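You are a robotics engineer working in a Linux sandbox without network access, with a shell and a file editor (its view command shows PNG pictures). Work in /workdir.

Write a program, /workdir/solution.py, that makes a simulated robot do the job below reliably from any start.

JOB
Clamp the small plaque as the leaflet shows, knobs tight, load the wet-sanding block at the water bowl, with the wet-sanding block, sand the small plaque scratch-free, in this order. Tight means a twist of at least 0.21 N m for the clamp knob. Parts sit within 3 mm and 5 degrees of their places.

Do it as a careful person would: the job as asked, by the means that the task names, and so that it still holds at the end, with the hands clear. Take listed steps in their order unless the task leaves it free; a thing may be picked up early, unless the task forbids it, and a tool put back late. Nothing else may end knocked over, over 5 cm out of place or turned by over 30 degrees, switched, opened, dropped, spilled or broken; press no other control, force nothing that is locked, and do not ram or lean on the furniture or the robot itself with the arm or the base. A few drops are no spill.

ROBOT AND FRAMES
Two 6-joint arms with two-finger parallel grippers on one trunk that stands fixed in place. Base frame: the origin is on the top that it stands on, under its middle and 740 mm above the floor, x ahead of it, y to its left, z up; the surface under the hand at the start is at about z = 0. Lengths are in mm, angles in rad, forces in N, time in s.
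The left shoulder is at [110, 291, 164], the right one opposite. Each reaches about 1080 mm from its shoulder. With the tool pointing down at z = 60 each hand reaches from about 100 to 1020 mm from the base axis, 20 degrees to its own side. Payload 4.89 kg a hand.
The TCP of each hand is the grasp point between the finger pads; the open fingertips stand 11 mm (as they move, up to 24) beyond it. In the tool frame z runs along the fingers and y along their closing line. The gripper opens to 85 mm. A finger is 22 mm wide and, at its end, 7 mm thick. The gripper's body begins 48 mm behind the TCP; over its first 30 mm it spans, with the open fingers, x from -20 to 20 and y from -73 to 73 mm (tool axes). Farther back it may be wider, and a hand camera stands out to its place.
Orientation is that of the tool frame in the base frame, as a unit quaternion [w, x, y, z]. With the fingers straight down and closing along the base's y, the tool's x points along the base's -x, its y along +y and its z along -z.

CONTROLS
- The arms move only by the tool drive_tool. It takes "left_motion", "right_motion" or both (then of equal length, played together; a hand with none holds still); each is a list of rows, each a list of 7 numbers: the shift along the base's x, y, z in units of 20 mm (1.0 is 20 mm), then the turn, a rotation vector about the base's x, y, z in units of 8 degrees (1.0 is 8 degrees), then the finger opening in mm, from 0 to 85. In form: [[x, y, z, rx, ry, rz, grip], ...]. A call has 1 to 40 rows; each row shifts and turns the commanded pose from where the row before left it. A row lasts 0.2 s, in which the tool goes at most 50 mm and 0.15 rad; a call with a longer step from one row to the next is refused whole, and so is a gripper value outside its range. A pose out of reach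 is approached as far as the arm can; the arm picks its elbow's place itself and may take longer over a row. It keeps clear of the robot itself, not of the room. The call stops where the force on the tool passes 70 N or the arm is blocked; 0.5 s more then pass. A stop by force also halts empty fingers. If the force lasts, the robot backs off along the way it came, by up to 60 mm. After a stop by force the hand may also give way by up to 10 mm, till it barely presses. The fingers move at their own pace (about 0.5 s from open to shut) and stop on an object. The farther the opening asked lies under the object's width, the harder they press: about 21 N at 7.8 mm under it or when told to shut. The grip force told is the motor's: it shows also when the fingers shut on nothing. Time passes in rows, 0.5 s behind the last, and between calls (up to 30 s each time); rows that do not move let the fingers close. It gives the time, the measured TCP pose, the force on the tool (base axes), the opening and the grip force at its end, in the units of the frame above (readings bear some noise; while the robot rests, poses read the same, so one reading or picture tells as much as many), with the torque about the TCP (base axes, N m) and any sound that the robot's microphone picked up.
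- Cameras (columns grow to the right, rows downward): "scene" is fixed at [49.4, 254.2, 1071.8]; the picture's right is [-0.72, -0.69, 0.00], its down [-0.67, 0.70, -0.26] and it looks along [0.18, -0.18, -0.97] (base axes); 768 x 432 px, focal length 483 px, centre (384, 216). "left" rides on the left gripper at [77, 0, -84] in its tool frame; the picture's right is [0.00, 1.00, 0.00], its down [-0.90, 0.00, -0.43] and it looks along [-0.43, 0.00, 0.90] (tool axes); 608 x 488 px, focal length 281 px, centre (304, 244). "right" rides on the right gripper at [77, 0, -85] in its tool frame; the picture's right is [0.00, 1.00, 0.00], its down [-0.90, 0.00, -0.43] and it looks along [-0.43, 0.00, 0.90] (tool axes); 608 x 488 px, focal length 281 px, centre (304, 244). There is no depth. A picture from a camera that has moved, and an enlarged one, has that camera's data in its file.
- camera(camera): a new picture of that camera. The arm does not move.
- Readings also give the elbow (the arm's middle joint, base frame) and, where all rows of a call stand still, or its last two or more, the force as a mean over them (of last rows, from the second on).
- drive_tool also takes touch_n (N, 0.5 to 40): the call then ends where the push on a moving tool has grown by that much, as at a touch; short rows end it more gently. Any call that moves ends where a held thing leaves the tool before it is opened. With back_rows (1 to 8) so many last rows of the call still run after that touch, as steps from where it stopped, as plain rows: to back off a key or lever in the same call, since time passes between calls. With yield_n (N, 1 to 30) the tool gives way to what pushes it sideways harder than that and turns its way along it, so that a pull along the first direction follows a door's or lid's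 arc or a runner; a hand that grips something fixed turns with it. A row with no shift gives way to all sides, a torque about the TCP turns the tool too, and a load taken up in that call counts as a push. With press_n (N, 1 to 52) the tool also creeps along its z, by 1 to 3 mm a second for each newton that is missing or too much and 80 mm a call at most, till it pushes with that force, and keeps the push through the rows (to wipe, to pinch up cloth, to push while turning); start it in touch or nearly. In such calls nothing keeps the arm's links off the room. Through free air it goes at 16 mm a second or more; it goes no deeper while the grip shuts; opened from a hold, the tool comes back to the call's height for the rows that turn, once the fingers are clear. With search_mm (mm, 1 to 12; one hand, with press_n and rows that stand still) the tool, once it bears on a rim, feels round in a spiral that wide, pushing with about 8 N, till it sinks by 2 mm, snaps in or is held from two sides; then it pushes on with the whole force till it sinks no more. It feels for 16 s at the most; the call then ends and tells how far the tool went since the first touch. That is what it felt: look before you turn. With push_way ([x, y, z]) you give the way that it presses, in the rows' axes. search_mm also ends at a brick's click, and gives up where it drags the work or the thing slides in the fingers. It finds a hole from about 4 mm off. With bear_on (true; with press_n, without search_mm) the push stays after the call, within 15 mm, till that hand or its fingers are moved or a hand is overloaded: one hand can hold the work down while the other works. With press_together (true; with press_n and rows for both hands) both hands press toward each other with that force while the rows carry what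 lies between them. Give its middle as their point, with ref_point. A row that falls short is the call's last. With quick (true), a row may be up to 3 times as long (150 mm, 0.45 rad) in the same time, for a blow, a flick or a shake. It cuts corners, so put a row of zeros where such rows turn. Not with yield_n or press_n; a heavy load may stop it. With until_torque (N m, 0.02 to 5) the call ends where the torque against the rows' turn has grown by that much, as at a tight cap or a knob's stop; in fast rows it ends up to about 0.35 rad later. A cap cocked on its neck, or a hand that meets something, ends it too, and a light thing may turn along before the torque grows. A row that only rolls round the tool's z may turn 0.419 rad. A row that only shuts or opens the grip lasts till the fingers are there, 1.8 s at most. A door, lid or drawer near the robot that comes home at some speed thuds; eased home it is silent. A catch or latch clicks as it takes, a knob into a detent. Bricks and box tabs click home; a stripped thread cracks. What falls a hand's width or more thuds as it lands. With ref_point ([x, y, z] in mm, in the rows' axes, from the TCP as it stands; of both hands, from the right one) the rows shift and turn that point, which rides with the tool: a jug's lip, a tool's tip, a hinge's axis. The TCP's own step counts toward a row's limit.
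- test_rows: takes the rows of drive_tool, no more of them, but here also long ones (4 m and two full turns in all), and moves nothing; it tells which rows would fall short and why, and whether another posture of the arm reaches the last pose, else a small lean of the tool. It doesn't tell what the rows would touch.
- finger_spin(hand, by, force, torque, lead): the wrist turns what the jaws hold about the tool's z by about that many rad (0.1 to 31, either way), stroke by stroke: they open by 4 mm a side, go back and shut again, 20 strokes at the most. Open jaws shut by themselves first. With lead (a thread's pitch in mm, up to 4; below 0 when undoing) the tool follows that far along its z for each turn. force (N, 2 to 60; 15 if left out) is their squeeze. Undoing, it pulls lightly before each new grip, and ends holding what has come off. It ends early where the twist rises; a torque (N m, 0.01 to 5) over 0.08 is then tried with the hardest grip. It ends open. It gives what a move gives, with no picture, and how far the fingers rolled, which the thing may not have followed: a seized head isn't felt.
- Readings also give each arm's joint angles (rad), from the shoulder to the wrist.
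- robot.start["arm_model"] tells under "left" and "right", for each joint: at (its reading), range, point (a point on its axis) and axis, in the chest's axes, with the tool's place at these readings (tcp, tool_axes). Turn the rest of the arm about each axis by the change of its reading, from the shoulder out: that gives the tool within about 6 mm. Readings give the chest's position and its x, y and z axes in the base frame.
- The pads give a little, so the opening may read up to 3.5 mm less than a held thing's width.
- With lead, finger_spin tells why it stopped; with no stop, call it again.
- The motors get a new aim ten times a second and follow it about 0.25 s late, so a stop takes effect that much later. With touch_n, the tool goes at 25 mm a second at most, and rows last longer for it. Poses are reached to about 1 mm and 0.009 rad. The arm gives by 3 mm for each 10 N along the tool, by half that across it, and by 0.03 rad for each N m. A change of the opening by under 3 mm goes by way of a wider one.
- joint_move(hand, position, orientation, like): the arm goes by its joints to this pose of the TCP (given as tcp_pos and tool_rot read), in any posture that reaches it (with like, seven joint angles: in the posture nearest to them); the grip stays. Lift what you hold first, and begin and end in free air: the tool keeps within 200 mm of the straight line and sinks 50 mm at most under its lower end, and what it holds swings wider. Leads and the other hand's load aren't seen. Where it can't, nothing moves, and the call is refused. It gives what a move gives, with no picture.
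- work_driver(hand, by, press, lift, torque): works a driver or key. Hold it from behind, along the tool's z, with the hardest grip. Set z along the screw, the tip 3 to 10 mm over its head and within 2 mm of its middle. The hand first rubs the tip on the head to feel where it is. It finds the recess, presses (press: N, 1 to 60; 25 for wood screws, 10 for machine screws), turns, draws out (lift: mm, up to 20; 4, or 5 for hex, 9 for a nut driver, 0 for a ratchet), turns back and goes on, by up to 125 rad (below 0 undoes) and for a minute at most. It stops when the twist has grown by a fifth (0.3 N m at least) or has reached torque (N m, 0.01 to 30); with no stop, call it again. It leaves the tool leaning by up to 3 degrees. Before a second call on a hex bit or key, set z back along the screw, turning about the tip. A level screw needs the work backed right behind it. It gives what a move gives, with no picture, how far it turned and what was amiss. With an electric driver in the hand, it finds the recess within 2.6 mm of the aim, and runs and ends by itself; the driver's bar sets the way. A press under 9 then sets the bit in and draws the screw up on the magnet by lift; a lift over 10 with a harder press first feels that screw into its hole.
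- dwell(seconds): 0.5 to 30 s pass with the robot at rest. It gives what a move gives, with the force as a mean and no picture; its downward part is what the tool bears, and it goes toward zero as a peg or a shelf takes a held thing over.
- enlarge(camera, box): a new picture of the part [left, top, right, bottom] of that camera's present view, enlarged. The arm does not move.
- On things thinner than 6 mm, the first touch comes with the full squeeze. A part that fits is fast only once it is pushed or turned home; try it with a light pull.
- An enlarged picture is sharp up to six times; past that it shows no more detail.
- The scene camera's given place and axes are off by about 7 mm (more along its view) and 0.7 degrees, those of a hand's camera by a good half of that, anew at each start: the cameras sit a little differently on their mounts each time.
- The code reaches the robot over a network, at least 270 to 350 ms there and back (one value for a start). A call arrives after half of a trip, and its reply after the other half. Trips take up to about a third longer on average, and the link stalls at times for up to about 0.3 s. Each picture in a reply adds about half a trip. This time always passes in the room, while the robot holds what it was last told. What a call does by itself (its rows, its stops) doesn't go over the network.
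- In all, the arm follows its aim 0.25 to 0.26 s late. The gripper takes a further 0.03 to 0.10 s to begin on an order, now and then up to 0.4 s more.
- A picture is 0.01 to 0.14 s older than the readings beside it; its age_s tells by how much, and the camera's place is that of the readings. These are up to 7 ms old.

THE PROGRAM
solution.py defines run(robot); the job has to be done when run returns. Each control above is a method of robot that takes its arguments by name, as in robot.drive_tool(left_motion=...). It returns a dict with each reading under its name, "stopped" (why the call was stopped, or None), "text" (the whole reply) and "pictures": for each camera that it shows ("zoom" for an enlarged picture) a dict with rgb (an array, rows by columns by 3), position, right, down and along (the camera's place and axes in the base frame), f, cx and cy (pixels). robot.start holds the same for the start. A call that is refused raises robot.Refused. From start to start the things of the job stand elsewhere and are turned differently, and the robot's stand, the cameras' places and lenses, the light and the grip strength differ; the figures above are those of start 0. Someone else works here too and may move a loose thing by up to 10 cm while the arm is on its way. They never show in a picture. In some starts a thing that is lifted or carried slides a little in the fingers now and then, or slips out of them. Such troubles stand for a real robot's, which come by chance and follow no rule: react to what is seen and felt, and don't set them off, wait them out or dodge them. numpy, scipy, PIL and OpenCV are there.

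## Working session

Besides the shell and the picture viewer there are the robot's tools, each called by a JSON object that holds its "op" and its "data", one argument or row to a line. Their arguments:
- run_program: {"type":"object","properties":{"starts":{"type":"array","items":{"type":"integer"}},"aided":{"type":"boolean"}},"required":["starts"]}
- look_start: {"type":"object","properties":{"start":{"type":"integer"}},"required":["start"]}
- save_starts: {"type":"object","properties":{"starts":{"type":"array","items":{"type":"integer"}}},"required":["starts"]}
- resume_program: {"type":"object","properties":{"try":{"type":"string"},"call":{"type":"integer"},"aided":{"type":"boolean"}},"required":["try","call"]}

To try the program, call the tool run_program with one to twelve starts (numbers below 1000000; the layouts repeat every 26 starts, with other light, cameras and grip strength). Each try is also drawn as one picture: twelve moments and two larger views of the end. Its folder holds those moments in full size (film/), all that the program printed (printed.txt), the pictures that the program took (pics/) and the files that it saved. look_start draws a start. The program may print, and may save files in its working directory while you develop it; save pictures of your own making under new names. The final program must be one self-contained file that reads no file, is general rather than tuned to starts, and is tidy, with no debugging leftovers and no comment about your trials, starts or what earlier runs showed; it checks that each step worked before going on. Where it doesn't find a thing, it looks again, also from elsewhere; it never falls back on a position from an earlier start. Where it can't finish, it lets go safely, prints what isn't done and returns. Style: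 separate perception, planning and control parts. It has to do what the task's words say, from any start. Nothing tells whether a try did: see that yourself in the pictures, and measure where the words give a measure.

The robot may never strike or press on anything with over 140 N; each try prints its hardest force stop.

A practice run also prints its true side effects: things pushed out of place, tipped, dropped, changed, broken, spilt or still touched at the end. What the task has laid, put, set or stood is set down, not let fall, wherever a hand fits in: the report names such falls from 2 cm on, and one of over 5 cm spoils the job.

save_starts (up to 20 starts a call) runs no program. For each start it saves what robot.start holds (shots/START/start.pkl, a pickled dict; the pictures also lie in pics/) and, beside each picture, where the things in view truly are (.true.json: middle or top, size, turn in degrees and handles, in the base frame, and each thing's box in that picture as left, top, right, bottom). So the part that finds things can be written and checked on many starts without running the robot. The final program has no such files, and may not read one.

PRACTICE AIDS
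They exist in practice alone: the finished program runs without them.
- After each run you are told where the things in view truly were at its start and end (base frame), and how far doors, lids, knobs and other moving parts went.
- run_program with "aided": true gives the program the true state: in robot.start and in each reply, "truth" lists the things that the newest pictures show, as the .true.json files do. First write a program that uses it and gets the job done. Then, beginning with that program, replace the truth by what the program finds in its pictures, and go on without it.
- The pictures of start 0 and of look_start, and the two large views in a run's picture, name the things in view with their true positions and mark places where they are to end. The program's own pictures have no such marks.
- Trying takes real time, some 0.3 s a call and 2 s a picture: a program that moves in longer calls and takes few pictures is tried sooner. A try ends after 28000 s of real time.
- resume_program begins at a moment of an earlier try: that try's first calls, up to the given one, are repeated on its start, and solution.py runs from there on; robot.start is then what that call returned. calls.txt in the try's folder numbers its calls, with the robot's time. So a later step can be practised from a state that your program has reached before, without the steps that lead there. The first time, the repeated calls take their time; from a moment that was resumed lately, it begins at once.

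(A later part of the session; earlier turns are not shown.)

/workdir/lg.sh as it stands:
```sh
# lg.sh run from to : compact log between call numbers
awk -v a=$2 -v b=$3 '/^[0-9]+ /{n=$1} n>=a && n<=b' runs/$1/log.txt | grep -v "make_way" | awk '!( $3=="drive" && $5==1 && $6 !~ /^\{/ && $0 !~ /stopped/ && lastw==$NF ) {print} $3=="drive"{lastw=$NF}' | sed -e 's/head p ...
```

```bash
cd /workdir; for r in 035_start42 035_start53 035_start71 035_start77 035_start39 035_start41 035_start100020 029_start51 029_start55 029_start54; do echo == $r; grep -A12 ">> lay_in" runs/$r/log.txt | grep "drive\|verify" | head -7 | sed -e 's/head pan, tilt: [^|]*|\?//' | cut -c1-120; grep "verify plaque" runs/$r/log.txt | cut -c1-170; done
```

```text
== 035_start42
212 t694 drive r 4  (293.8,105.2,64.7|-90.3|0.0,17.6) f [-1.0, 0.4, -1.3] w 51.9 
213 t695 drive r 1  (295.2,106.9,65.2|-90.3|0.0,17.5) f [-0.5, -0.1, -1.2] w 51.9 
214 t696 drive r 1  (295.0,105.9,65.8|-90.2|0.0,18.0) f [0.2, 0.6, -0.4] w 51.9 
215 t697 drive r 14 {'touch_n': 3} (295.3,106.5,58.9|-90.2|0.0,18.0) f [0.1, -0.2, -0.9] w 51.9 stopped in row 5 (right 
216 t699 drive r 11 {'touch_n': 3} (295.2,107.6,58.3|-90.2|-0.0,17.9) f [-0.1, 0.8, -0.3] w 51.9 stopped in row 2 (right
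217 t700 drive r 4  (293.3,107.4,100.9|-90.2|0.1,17.9) f [-0.2, 0.0, -1.4] w 51.9 
219 t709 drive r 39  (237.0,356.2,87.4|-173.2|-0.6,9.9) f [-0.1, 0.4, -1.3] w 51.9 
  fit verify plaque (294.8,105.1,16.4|90.1|0.0,0.0) -> (293.8,104.9,15.2|90.3|-0.0,1.0) seen 1.00 sup 0.93 true [294.0, 105.0, 25.0] -90.0 0 mid [293.8 105.1  24.2]
== 035_start53
302 t846 drive r 2  (294.5,130.1,78.5|89.1|-0.5,7.5) f [-0.7, 0.2, -0.8] w 51.8 
303 t847 drive r 1  (296.6,127.5,78.7|89.1|0.2,7.5) f [-0.6, -0.1, -2.3] w 51.8 
304 t848 drive r 1  (294.7,128.8,78.4|89.3|0.2,7.5) f [0.1, 0.5, -0.4] w 51.8 
305 t849 drive r 1  (296.2,129.1,78.9|89.1|-0.2,7.9) f [-0.3, 0.4, -1.0] w 51.8 
306 t850 drive r 1  (295.7,127.9,78.7|89.1|-0.1,7.2) f [1.0, -1.2, -1.7] w 51.8 
307 t854 drive r 14 {'touch_n': 3} (296.3,129.2,55.7|89.1|0.1,7.8) f [0.1, 0.3, 0.3] w 51.8 stopped in row 11 (right han
308 t856 drive r 13 {'touch_n': 4} (295.8,122.4,57.1|89.3|0.0,7.7) f [-0.4, 1.1, -1.4] w 51.8 stopped in row 10 (right h
  fit verify plaque (295.0,105.1,16.4|90.0|0.0,0.0) -> (295.7,103.9,15.0|89.1|-0.0,0.8) seen 1.00 sup 0.96 true [296.0, 104.0, 25.0] -91.0 0 mid [295.7 104.   24. ]
== 035_start71
201 t645 drive r 3  (294.2,106.0,71.7|89.2|0.1,-7.2) f [0.3, -0.2, -1.5] w 51.8 
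202 t646 drive r 1  (296.8,106.5,72.4|89.2|0.2,-7.1) f [-0.8, 0.0, -0.6] w 51.8 
203 t647 drive r 1  (295.6,107.7,72.8|89.3|-0.2,-6.7) f [0.0, -0.2, -1.2] w 51.8 
204 t648 drive r 1  (295.1,107.1,72.3|89.8|0.1,-7.2) f [-0.2, -0.2, -1.2] w 51.8 
205 t649 drive r 1  (296.5,107.0,71.9|89.2|0.1,-7.2) f [-0.9, -0.9, -1.2] w 51.8 
206 t653 drive r 14 {'touch_n': 3} (295.3,107.6,48.6|89.3|-0.2,-6.7) f [0.2, 0.5, 0.8] w 51.8 stopped in row 12 (right h
207 t655 drive r 13 {'touch_n': 4} (294.4,101.7,49.1|89.3|-0.2,-6.7) f [0.6, 1.5, 0.1] w 51.8 stopped in row 8 (right ha
  fit verify plaque (295.0,104.9,16.4|90.0|0.0,0.0) -> (294.9,104.1,14.8|89.2|-0.0,-0.8) seen 1.00 sup 0.88 true [295.0, 104.0, 25.0] 89.0 0 mid [294.9 103.9  23.8]
== 035_start77
207 t683 drive l 2  (296.3,299.5,77.2|-89.8|0.2,4.9) f [0.2, -1.1, -0.5] w 52.2 
208 t684 drive l 1  (295.6,300.3,76.6|-90.3|0.2,4.9) f [0.1, 0.6, -1.0] w 52.2 
209 t685 drive l 1  (294.8,299.2,77.4|-89.9|-0.2,5.2) f [-0.2, -0.3, -1.8] w 52.2 
210 t686 drive l 1  (295.4,300.3,76.6|-89.9|-0.2,4.5) f [-0.2, -0.1, -1.0] w 52.2 
211 t687 drive l 1  (295.2,298.8,77.0|-89.8|0.3,4.9) f [-0.2, -0.1, -2.0] w 52.2 
212 t690 drive l 14 {'touch_n': 3} (295.7,300.3,53.1|-90.3|0.1,4.9) f [0.0, -0.5, 0.5] w 52.2 stopped in row 12 (left ha
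213 t693 drive l 13 {'touch_n': 4} (295.5,305.0,53.2|-90.3|0.1,4.9) f [-0.3, -0.8, -0.6] w 52.2 stopped in row 8 (left h
  fit verify plaque (295.0,304.9,16.4|-89.9|0.0,0.0) -> (296.0,305.5,14.8|-89.8|-0.1,-1.8) seen 1.00 sup 0.99 true [295.0, 306.0, 25.0] 90.0 0 mid [296.  305.7  23.8]
== 035_start39
228 t725 drive l 3  (296.8,301.0,74.6|89.8|-0.4,-20.0) f [-0.4, 0.5, -1.1] w 52.0 
229 t726 drive l 1  (295.9,301.4,73.9|89.8|-0.4,-20.0) f [0.7, 0.6, -1.6] w 52.0 
230 t729 drive l 14 {'touch_n': 3} (296.0,301.8,50.6|89.5|-0.2,-19.6) f [-0.3, 0.2, -1.1] w 52.0 stopped in row 11 (left
231 t730 drive l 13 {'touch_n': 4} (295.3,300.9,50.5|89.3|0.3,-19.7) f [-0.9, -0.9, -0.6] w 52.0 stopped in row 2 (left 
232 t733 drive l 13 {'touch_n': 4} (295.7,296.9,51.0|89.3|0.4,-19.8) f [0.1, 0.2, -0.8] w 52.0 stopped in row 8 (left ha
233 t740 drive l 30 {'press_n': 5} (296.0,299.4,43.4|89.3|-0.3,-12.1) f [1.3, -1.7, 3.2] w 52.0 
234 t741 drive l 1  (295.6,299.5,43.5|89.5|-0.5,-12.1) f [4.8, 1.6, 1.9] w 52.0 
  fit verify plaque (295.0,304.9,16.4|90.0|0.0,0.0) -> (295.7,304.4,15.3|89.9|-0.1,0.8) seen 1.00 sup 1.00 true [295.0, 304.0, 25.0] -90.0 0 mid [295.7 304.5  24.3]
== 035_start41
308 t1192 drive r 3  (196.0,104.8,70.6|-89.7|0.0,8.9) f [0.6, 1.8, -0.7] w 51.7 
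309 t1193 drive r 1  (195.8,106.1,72.4|-89.2|-0.0,8.8) f [0.4, 0.1, -1.3] w 51.7 
310 t1196 drive r 14 {'touch_n': 3} (195.5,106.1,50.3|-89.2|-0.0,8.8) f [0.1, -0.1, -0.6] w 51.7 stopped in row 11 (righ
311 t1198 drive r 13 {'touch_n': 4} (195.3,100.8,51.6|-89.2|-0.0,8.8) f [0.5, 0.5, -1.6] w 51.7 stopped in row 9 (right 
312 t1205 drive r 29 {'press_n': 5} (195.1,103.6,41.4|-89.1|0.2,0.5) f [2.6, 2.4, 3.6] w 51.7 
313 t1206 drive r 1  (194.9,103.8,41.0|-89.0|0.2,0.2) f [2.1, -2.9, 4.3] w 51.7 
314 t1208 drive r 1  (194.8,104.0,41.0|-89.0|0.1,0.2) f [0.2, -0.6, -0.4] w 70.7 
  fit verify plaque (194.8,105.1,16.4|90.1|0.0,0.0) -> (194.9,104.4,15.5|90.7|0.1,0.8) seen 1.00 sup 1.00 true [195.0, 104.0, 25.0] 91.0 0 mid [194.9 104.5  24.5]
== 035_start100020
433 t1126 drive l 2  (294.1,429.8,77.6|-90.4|-0.3,-4.4) f [0.1, -0.5, -0.8] w 51.9 
434 t1129 drive l 14 {'touch_n': 3} (294.5,429.4,54.0|-90.5|0.3,-4.3) f [-0.3, -0.5, -2.0] w 51.9 stopped in row 11 (lef
435 t1131 drive l 13 {'touch_n': 4} (294.7,423.8,54.8|-90.4|0.1,-4.3) f [-0.3, 2.6, -1.5] w 51.9 stopped in row 10 (left
436 t1138 drive l 30 {'press_n': 5} (294.9,426.7,43.1|-90.4|-0.1,-12.2) f [1.0, -1.2, 3.1] w 51.9 
437 t1139 drive l 1  (294.9,426.8,43.0|-90.4|-0.1,-12.2) f [0.7, -0.5, 1.6] w 51.9 
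438 t1141 drive l 1  (295.0,426.8,43.0|-90.4|-0.1,-12.2) f [0.0, 1.1, 0.1] w 70.4 
439 t1144 drive l 8  (295.2,426.2,131.5|-90.4|-0.0,-12.1) f [0.6, -0.3, -0.3] w 70.4 
  fit verify plaque (295.1,404.9,16.4|89.9|0.0,0.0) -> (294.5,403.8,16.3|90.2|0.1,-1.6) seen 1.00 sup 0.95 true [295.0, 404.0, 25.0] 90.0 0 mid [294.5 403.6  25.3]
== 029_start51
212 t711 drive l 3  (297.2,300.5,73.4|-88.8|0.2,4.4) f [0.1, -1.0, -1.1] w 52.0 
213 t712 drive l 1  (294.9,299.7,74.3|-88.8|-0.2,4.8) f [-0.5, 0.2, 0.1] w 52.0 
214 t715 drive l 12 {'touch_n': 3} (295.6,300.6,51.3|-88.7|-0.0,4.0) f [-0.7, -0.3, -1.6] w 52.0 stopped in row 11 (left
215 t718 drive l 13 {'touch_n': 4} (295.6,304.7,52.3|-88.8|-0.0,4.0) f [0.3, -2.2, -1.0] w 52.0 stopped in row 8 (left h
216 t724 drive l 30 {'press_n': 5} (295.5,301.5,42.6|-88.9|0.0,12.4) f [0.4, 1.5, 3.8] w 52.0 
217 t726 drive l 1  (295.5,301.4,42.5|-88.9|-0.0,12.5) f [-0.3, 0.3, -0.3] w 70.0 
218 t729 drive l 8  (292.8,300.9,130.9|-88.9|0.0,12.4) f [0.0, -0.1, -0.3] w 70.4 
  fit verify plaque (295.6,305.0,16.4|-89.3|0.0,0.0) -> (295.8,305.0,14.9|-89.3|-0.1,-1.3) seen 1.00 sup 0.99 true [296.0, 305.0, 25.0] 91.0 0 mid [295.8 305.2  23.9]
== 029_start55
236 t747 drive r 2  (294.7,111.6,77.7|90.5|0.2,3.4) f [-0.1, 0.2, -0.8] w 51.9 
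237 t748 drive r 1  (294.6,111.5,77.3|89.9|0.1,3.5) f [-0.7, 0.7, -0.7] w 51.9 
238 t749 drive r 1  (294.2,110.2,77.1|89.8|-0.2,2.8) f [-0.3, -0.5, -0.7] w 51.9 
239 t750 drive r 1  (294.1,110.2,77.5|90.5|0.1,3.5) f [0.8, 0.6, -1.3] w 51.9 
240 t754 drive r 13 {'touch_n': 3} (293.8,110.0,53.3|89.9|0.2,3.4) f [0.7, 0.6, -0.3] w 51.9 stopped in row 12 (right ha
241 t756 drive r 13 {'touch_n': 4} (293.8,105.8,54.2|90.1|0.1,3.0) f [0.6, 0.7, -1.3] w 51.9 stopped in row 8 (right han
242 t763 drive r 30 {'press_n': 5} (293.9,109.2,43.7|90.0|0.2,11.7) f [2.2, -4.3, 6.4] w 51.9 
  fit verify plaque (294.6,105.4,16.4|89.8|0.0,0.0) -> (293.4,105.0,14.2|89.7|0.1,0.8) seen 1.00 sup 0.88 true [294.0, 105.0, 25.0] 90.0 0 mid [293.4 105.2  23.2]
== 029_start54
199 t680 drive r 2  (294.8,109.0,72.9|88.7|-0.5,-7.1) f [0.1, -0.4, -1.0] w 51.9 
200 t681 drive r 1  (294.9,108.1,73.7|88.5|0.1,-6.5) f [0.3, -0.5, -0.3] w 51.9 
201 t682 drive r 1  (296.0,107.6,73.3|88.1|-0.0,-7.0) f [0.1, 0.0, 0.4] w 51.9 
202 t683 drive r 1  (295.9,107.7,72.9|88.6|0.0,-7.1) f [1.0, 0.0, -1.5] w 51.9 
203 t687 drive r 13 {'touch_n': 3} (294.9,107.3,48.7|88.5|-0.2,-6.6) f [0.1, -1.3, -0.2] w 51.9 stopped in row 13 (right
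204 t689 drive r 13 {'touch_n': 4} (294.7,102.7,49.4|88.5|-0.2,-6.6) f [0.5, 1.6, -1.0] w 51.9 stopped in row 9 (right h
205 t696 drive r 29 {'press_n': 5} (295.0,105.0,42.0|88.5|-0.0,0.5) f [-1.3, -1.6, 4.5] w 51.9 
  fit verify plaque (295.0,105.2,16.4|88.8|0.0,0.0) -> (294.8,105.1,14.2|88.2|-0.0,-1.0) seen 1.00 sup 0.91 true [295.0, 105.0, 25.0] 88.0 0 mid [294.8 104.9  23.2]
```

```bash
cd /workdir; sh lg.sh 035_start42 200 218 190; echo; sh lg.sh 035_start53 108 133 190; echo;  sh lg.sh 035_start41 340 460 175 | grep -v "camera\|sup 0.[0-6]"
```

```text
200 camera right
  fit confirm plaque (234.4,353.0,0.0|5.9|0.0,0.0) -> (235.3,358.2,0.0|7.1|0.0,0.0) seen 1.00 sup 1.00 true [235.0, 358.0, 9.0] -173.0 0
202 t671 r 4  (234.8,359.4,69.8|-173.1|-0.3,0.1) f [0.6, 0.3, 0.4] w 69.8 
203 t676 r 18 {'touch_n': 6} (237.7,358.3,23.6|-173.1|0.1,-0.1) f [-0.3, -0.3, -0.3] w 69.8 
204 camera right
  fit confirm plaque (235.3,358.2,0.0|7.1|0.0,0.0) -> (236.3,358.6,0.0|6.9|0.0,0.0) seen 0.79 sup 1.00 true [235.0, 358.0, 9.0] -173.0 0
207 t680 r 1  (236.1,358.4,25.1|-173.1|-0.3,0.1) f [-0.6, 0.7, 0.1] w 51.9 
208 t682 r 7  (237.3,358.6,97.0|-173.1|-0.1,0.0) f [-0.8, 0.3, -1.2] w 51.9 
>> bring right 
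210 t691 r 38  (293.9,103.9,97.4|-89.6|-0.2,0.4) f [0.2, -0.4, -1.9] w 51.9 
211 camera right
  fit check_hold plaque (293.8,104.3,72.3|90.4|0.2,-0.3) -> (293.8,102.2,78.5|90.9|0.4,9.4) seen 0.43 sup 0.95 true [294.0, 103.0, 81.0] -90.0 0
>> lay_in right  
212 t694 r 4  (293.8,105.2,64.7|-90.3|0.0,17.6) f [-1.0, 0.4, -1.3] w 51.9 
215 t697 r 14 {'touch_n': 3} (295.3,106.5,58.9|-90.2|0.0,18.0) f [0.1, -0.2, -0.9] w 51.9 STOP5 touch
216 t699 r 11 {'touch_n': 3} (295.2,107.6,58.3|-90.2|-0.0,17.9) f [-0.1, 0.8, -0.3] w 51.9 STOP2 touch
PRINT Setback (lay the plaque between the jaws): the plaque's heel does not come down between the jaws.
217 t700 r 4  (293.3,107.4,100.9|-90.2|0.1,17.9) f [-0.2, 0.0, -1.4] w 51.9 
>> put_down right 
>> bring right 

108 t188 r 1  (159.2,-120.0,259.6|0.3|-0.0,-0.0) f [-0.1, -0.7, -0.5] w 70.1 
110 t193 r 18  (78.0,-62.9,112.1|132.5|-0.1,-0.0) f [-0.1, 0.1, -0.3] w 70.1 
111 camera right
  fit confirm jig jaw (58.8,-42.3,0.0|-47.6|0.0,0.0) -> (59.3,-43.1,0.0|-47.5|0.0,0.0) seen 0.63 sup 1.00 true [59.0, -42.0, 6.0] -48.0 0
113 t196 r 4  (77.6,-63.7,68.1|132.4|0.0,0.0) f [0.7, -0.8, -0.3] w 70.1 
114 t200 r 19 {'touch_n': 6} (78.0,-62.3,22.5|132.4|0.0,0.0) f [-0.1, 0.6, 0.3] w 70.1 
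115 camera right
  fit confirm jig jaw (59.3,-43.1,0.0|-47.5|0.0,0.0) -> (59.4,-43.0,0.0|-47.5|0.0,0.0) seen 0.56 sup 1.00 true [59.0, -42.0, 6.0] -48.0 0
117 t204 r 1  (78.4,-63.8,22.5|132.7|-0.1,-0.0) f [0.2, -0.1, -0.8] w 52.0 
118 t206 r 7  (78.9,-64.3,93.2|132.8|-0.2,0.7) f [1.4, -1.7, -4.8] w 52.0 
>> bring right 
120 t213 r 31  (295.4,230.5,94.7|-90.3|0.2,-0.6) f [0.3, -0.9, 0.2] w 52.1 
121 camera right
  fit check_hold jig jaw (295.3,202.1,72.5|89.7|-0.2,0.6) -> (295.0,207.8,85.8|89.6|-0.2,19.5) seen 0.26 sup 0.41 true [293.0, 271.0, 53.0] -86.0 133
>> insert right    
122 t216 r 2  (294.6,229.5,75.3|-90.2|-0.1,0.4) f [-0.4, -2.1, 2.6] w 52.1 
124 t221 r 20 {'touch_n': 3} (295.5,231.3,36.9|-90.2|0.2,0.0) f [0.2, 0.5, 0.7] w 52.1 STOP17 touch
125 t239 r 3 {'press_n': 8, 'search_mm': 3} (296.3,227.6,36.9|-89.6|0.3,-0.2) f [6.5, 1.7, 9.1] w 52.1 went [0.9, -3.3, 0.2]
126 t240 r 1  (296.8,227.6,36.9|-89.6|0.3,-0.2) f [-0.1, 0.3, 0.0] w 70.3 
127 t243 r 8  (292.5,226.6,122.6|-90.1|0.1,-0.4) f [-0.1, 0.4, 0.2] w 70.3 
128 camera right
130 t247 r 13  (296.4,202.5,146.8|-0.2|0.1,-0.2) f [1.0, -0.8, 0.0] w 70.3 
131 t249 r 1  (296.2,203.0,146.2|-0.3|0.1,-0.2) f [-0.4, 0.2, 1.3] w 85.3 
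132 camera right
  fit verify jig jaw (295.0,201.6,16.0|90.0|0.0,0.0) -> (299.1,204.1,25.4|93.8|0.3,8.2) seen 1.00 sup 0.16 true [297.0, 280.0, 17.0] -90.0 166
PRINT Setback (fit the first jaw): the jig jaw does not sit in its place.
>> search 

340 t1252 dwell r 0 {'seconds': 2} (314.8,452.6,46.9|60.2|0.1,-11.6) f [-0.9, 0.5, 1.6] w 38.3 
341 t1254 r 6  (314.9,452.6,114.0|60.2|0.1,-11.5) f [-0.7, 0.3, -0.7] w 38.3 
>> bring right 
343 t1257 r 12  (196.1,100.8,115.0|90.6|-0.3,-11.8) f [0.0, 0.0, 0.5] w 38.3 
  fit check_hold sanding block (196.3,106.1,73.4|90.6|-0.3,-0.2) -> (196.2,106.5,73.1|90.7|-0.2,-0.6) seen 0.57 sup 1.00 true [196.0, 106.0, 95.0] 91.0 1
345 t1259 r 2  (193.9,98.4,91.4|90.5|0.0,-11.4) f [-1.1, 0.7, -0.2] w 38.3 
349 t1265 r 11 {'touch_n': 3} (195.7,99.8,75.9|90.6|0.0,-11.4) f [-0.3, 0.2, 0.3] w 38.3 STOP8 touch
350 t1274 r 40 {'press_n': 10.0} (196.4,80.8,75.2|90.5|-0.1,-11.8) f [-1.3, -2.2, 9.3] w 38.3 
351 t1283 r 40 {'press_n': 10.0} (196.5,54.4,75.3|90.4|-0.1,-11.6) f [1.1, 3.2, 9.3] w 38.3 
352 t1286 r 15 {'press_n': 10.0} (195.2,100.1,75.3|90.6|-0.1,-11.5) f [0.4, 2.7, 9.1] w 38.3 
353 t1288 r 4  (194.2,97.8,109.5|90.5|0.0,-10.8) f [0.3, 0.0, 0.4] w 0.3 
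PRINT Setback (wet the block and sand the plaque): the sanding block slipped out of the fingers.
354 t1290 r 1  (194.1,98.0,109.3|90.5|0.0,-10.8) f [0.5, -0.1, 0.5] w 57.9 
>> search 
357 t1295 r 14  (194.1,102.1,259.5|0.2|0.5,-0.3) f [0.4, -1.0, -0.2] w 57.9 
358 t1296 r 1  (194.1,102.1,259.4|0.2|0.5,-0.3) f [1.2, -0.2, -0.1] w 85.2 
  fit locate sanding block [200.1 104.9  27. ] [0.0, np.float64(16.0), np.float64(34.4)] -> (187.4,80.3,62.7|-89.5|3.8,2.7) up [ 0.   0.1 -1. ] seen 0.26 sup 1.00 true [194.0,
361 t1304 r 21  (195.2,103.3,259.7|149.9|-0.4,0.5) f [0.5, 0.2, -0.1] w 85.2 
364 t1312 r 34  (194.9,102.9,259.5|-100.2|0.0,-0.2) f [0.4, -0.5, -0.1] w 85.2 
  fit locate sanding block [196.7  99.7  27. ] [0.0, np.float64(16.0), np.float64(34.4)] -> (195.9,107.0,58.0|-179.2|-0.0,-0.0) up [-0.  0. -1.] seen 0.31 sup 0.86 true [194.0
367 t1318 r 14  (159.8,56.6,260.3|0.3|0.2,0.2) f [-0.2, 0.9, 0.1] w 85.2 
  fit locate sanding block [201.8 105.6  27. ] [0.0, np.float64(16.0), np.float64(34.4)] -> (187.7,107.0,20.0|89.8|90.0,-0.0) up [0. 1. 0.] seen 0.59 sup 0.72 true [194.0, 104
370 t1326 r 21  (159.3,56.7,260.5|150.1|0.1,-0.3) f [0.2, 0.5, 0.3] w 85.2 
  fit locate sanding block [194.  105.6  27. ] [0.0, np.float64(16.0), np.float64(34.4)] -> (179.3,100.2,85.9|90.0|76.7,3.3) up [-0.1  1.   0.2] seen 0.62 sup 0.90 true [194.0
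373 t1333 r 21  (130.4,104.7,119.2|-0.2|-0.2,0.1) f [0.3, -0.2, 0.1] w 85.2 
376 t1338 r 17  (227.5,49.2,120.0|120.2|0.2,-0.1) f [-0.8, -0.4, -0.5] w 85.2 
379 t1342 r 9  (258.6,105.6,119.2|-180.0|0.2,0.1) f [0.3, -0.1, 0.2] w 85.2 
382 t1348 r 17  (160.8,49.3,119.2|59.7|-0.3,0.0) f [-0.1, 0.1, -0.2] w 85.2 
  fit locate sanding block [194.  105.6  27. ] [0.0, np.float64(16.0), np.float64(34.4)] -> (193.6,103.2,34.4|-89.5|0.0,0.0) up [0. 0. 1.] seen 1.00 sup 0.80 true [194.0, 104.
>> take right sanding block cost 0.3 grasp (-4.7,0.0,41.2|0.0|0.0,-12.0)
384 t1355 r 1  (160.8,49.3,119.2|59.7|-0.3,0.0) f [0.2, -0.4, -0.2] w 57.9 
386 t1357 r 6  (194.6,99.3,165.4|90.6|-0.2,-11.7) f [0.1, 0.0, -1.5] w 57.9 
PRINT Setback (wet the block and sand the plaque): the sanding block is no longer where it was.
>> search 
389 t1362 r 14  (194.1,102.1,260.4|0.1|-0.0,-0.1) f [0.7, 0.3, 0.6] w 57.9 
390 t1363 r 1  (194.1,102.1,260.5|0.1|0.1,-0.3) f [0.2, 0.7, 0.0] w 85.0 
  fit locate sanding block [200.2 105.   27. ] [0.0, np.float64(16.0), np.float64(34.4)] -> (191.0,81.7,58.0|-90.0|0.0,-0.0) up [-0.  0. -1.] seen 0.34 sup 0.83 true [194.0, 1
393 t1370 r 21  (193.1,104.8,261.0|150.1|-0.0,-0.0) f [-0.5, -0.1, -0.1] w 85.4 
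396 t1379 r 34  (193.6,104.8,260.6|-100.4|-0.0,0.0) f [0.5, -0.1, -0.4] w 85.4 
  fit locate sanding block [197.2  98.3  27. ] [0.0, np.float64(16.0), np.float64(34.4)] -> (210.9,93.8,20.0|-89.1|90.0,-0.0) up [0. 1. 0.] seen 0.62 sup 0.81 true [194.0, 104
399 t1385 r 14  (160.1,56.1,261.1|0.2|-0.1,-0.2) f [0.7, 0.5, -0.5] w 85.4 
402 t1393 r 21  (159.3,56.4,258.5|149.7|0.1,0.3) f [-0.9, -1.2, 0.5] w 85.4 
  fit locate sanding block [194.9 105.7  27. ] [0.0, np.float64(16.0), np.float64(34.4)] -> (179.3,98.6,88.3|89.8|74.4,-0.5) up [0.  1.  0.3] seen 0.62 sup 0.93 true [194.0, 1
405 t1400 r 21  (129.9,103.5,119.6|0.2|-0.3,-0.1) f [1.2, 0.8, 0.2] w 84.8 
408 t1405 r 17  (227.8,49.0,119.7|120.0|0.6,0.1) f [0.4, -1.0, 0.3] w 85.0 
411 t1409 r 9  (258.5,106.5,119.6|179.9|-0.1,0.1) f [0.5, 0.3, -0.2] w 85.0 
414 t1414 r 17  (163.2,48.6,119.5|60.1|-0.3,-0.1) f [0.9, 0.5, 0.2] w 85.0 
  fit locate sanding block [194.9 105.7  27. ] [0.0, np.float64(16.0), np.float64(34.4)] -> (193.6,103.3,34.4|-89.5|0.0,0.0) up [0. 0. 1.] seen 1.00 sup 0.80 true [194.0, 104.
>> take right sanding block cost 0.6 grasp (4.7,-0.0,41.2|-180.0|-0.0,-12.0)
417 t1422 l 3  (218.0,238.3,560.2|-15.1|0.2,0.1) f [-0.3, 0.2, 0.5] w 85.0 
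418 t1423 r 1  (163.4,48.8,119.4|60.3|-0.2,-0.0) f [-0.3, -0.6, 0.4] w 57.8 
420 t1428 r 22  (193.0,108.7,165.7|-89.8|0.1,-12.1) f [0.3, -1.3, -0.3] w 57.8 
PRINT Setback (wet the block and sand the plaque): the sanding block is no longer where it was.
>> search 
423 t1433 r 14  (193.7,102.8,259.5|0.3|0.2,0.1) f [0.5, 0.1, -0.3] w 57.8 
424 t1434 r 1  (193.8,102.7,259.3|0.1|0.1,0.1) f [0.5, 0.1, -0.6] w 84.7 
  fit locate sanding block [201.3 104.7  27. ] [0.0, np.float64(16.0), np.float64(34.4)] -> (183.5,84.6,86.2|-89.3|3.9,1.8) up [ 0.   0.1 -1. ] seen 0.32 sup 0.95 true [194.0,
427 t1442 r 21  (193.9,101.9,259.8|150.1|-0.1,-0.0) f [0.4, -0.1, 0.2] w 85.1 
430 t1450 r 34  (193.7,101.8,259.4|-100.2|-0.1,-0.2) f [-0.1, 0.3, -0.8] w 85.1 
  fit locate sanding block [197.   98.5  27. ] [0.0, np.float64(16.0), np.float64(34.4)] -> (195.5,106.3,58.0|1.0|-0.0,-0.0) up [-0.  0. -1.] seen 0.31 sup 0.90 true [194.0, 1
433 t1456 r 14  (159.7,56.1,259.7|0.1|0.1,0.2) f [0.4, 0.4, -0.1] w 85.1 
436 t1462 r 21  (160.0,56.2,260.4|150.3|-0.2,-0.3) f [-0.7, -0.3, -0.8] w 85.1 
  fit locate sanding block [194.  105.6  27. ] [0.0, np.float64(16.0), np.float64(34.4)] -> (212.6,108.1,43.6|-89.0|85.5,-1.8) up [0.  1.  0.1] seen 0.62 sup 0.90 true [194.0,
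439 t1470 r 21  (127.8,106.2,119.4|-0.3|-0.2,0.2) f [0.3, 0.3, 0.7] w 84.6 
442 t1475 r 17  (227.0,50.7,119.3|120.0|0.6,-0.1) f [-0.1, 0.0, 0.1] w 85.0 
445 t1479 r 9  (260.1,105.1,120.0|-179.7|-0.1,-0.1) f [1.1, -0.4, -1.2] w 85.0 
448 t1484 r 17  (160.3,48.7,121.0|59.7|-0.4,0.1) f [0.3, 0.2, -0.2] w 85.0 
  fit locate sanding block [194.  105.6  27. ] [0.0, np.float64(16.0), np.float64(34.4)] -> (193.6,103.2,34.4|-89.6|0.0,0.0) up [0. 0. 1.] seen 1.00 sup 0.81 true [194.0, 104.
>> take right sanding block cost 1.0 grasp (-9.1,0.0,41.9|0.0|0.0,-24.0)
450 t1491 r 1  (160.5,48.8,121.0|59.7|-0.4,0.1) f [0.7, -0.7, -0.5] w 58.3 
452 t1494 r 8  (193.3,94.5,165.9|90.6|0.3,-23.9) f [0.5, -0.3, -0.7] w 58.3 
PRINT Setback (wet the block and sand the plaque): the sanding block is no longer where it was.
>> search 
455 t1499 r 16  (194.2,103.1,260.4|-0.2|-0.3,-0.2) f [-0.5, 0.4, 1.0] w 58.3 
456 t1500 r 1  (194.4,103.1,260.4|-0.1|-0.0,0.2) f [-0.3, -0.2, -0.5] w 84.9 
  fit locate sanding block [199.4 104.7  27. ] [0.0, np.float64(16.0), np.float64(34.4)] -> (190.3,82.6,58.0|-89.4|-0.0,-0.0) up [-0.  0. -1.] seen 0.31 sup 1.00 true [194.0, 
459 t1508 r 21  (193.8,103.5,260.6|150.0|0.1,-0.3) f [-0.5, 0.0, 0.8] w 85.3 
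```

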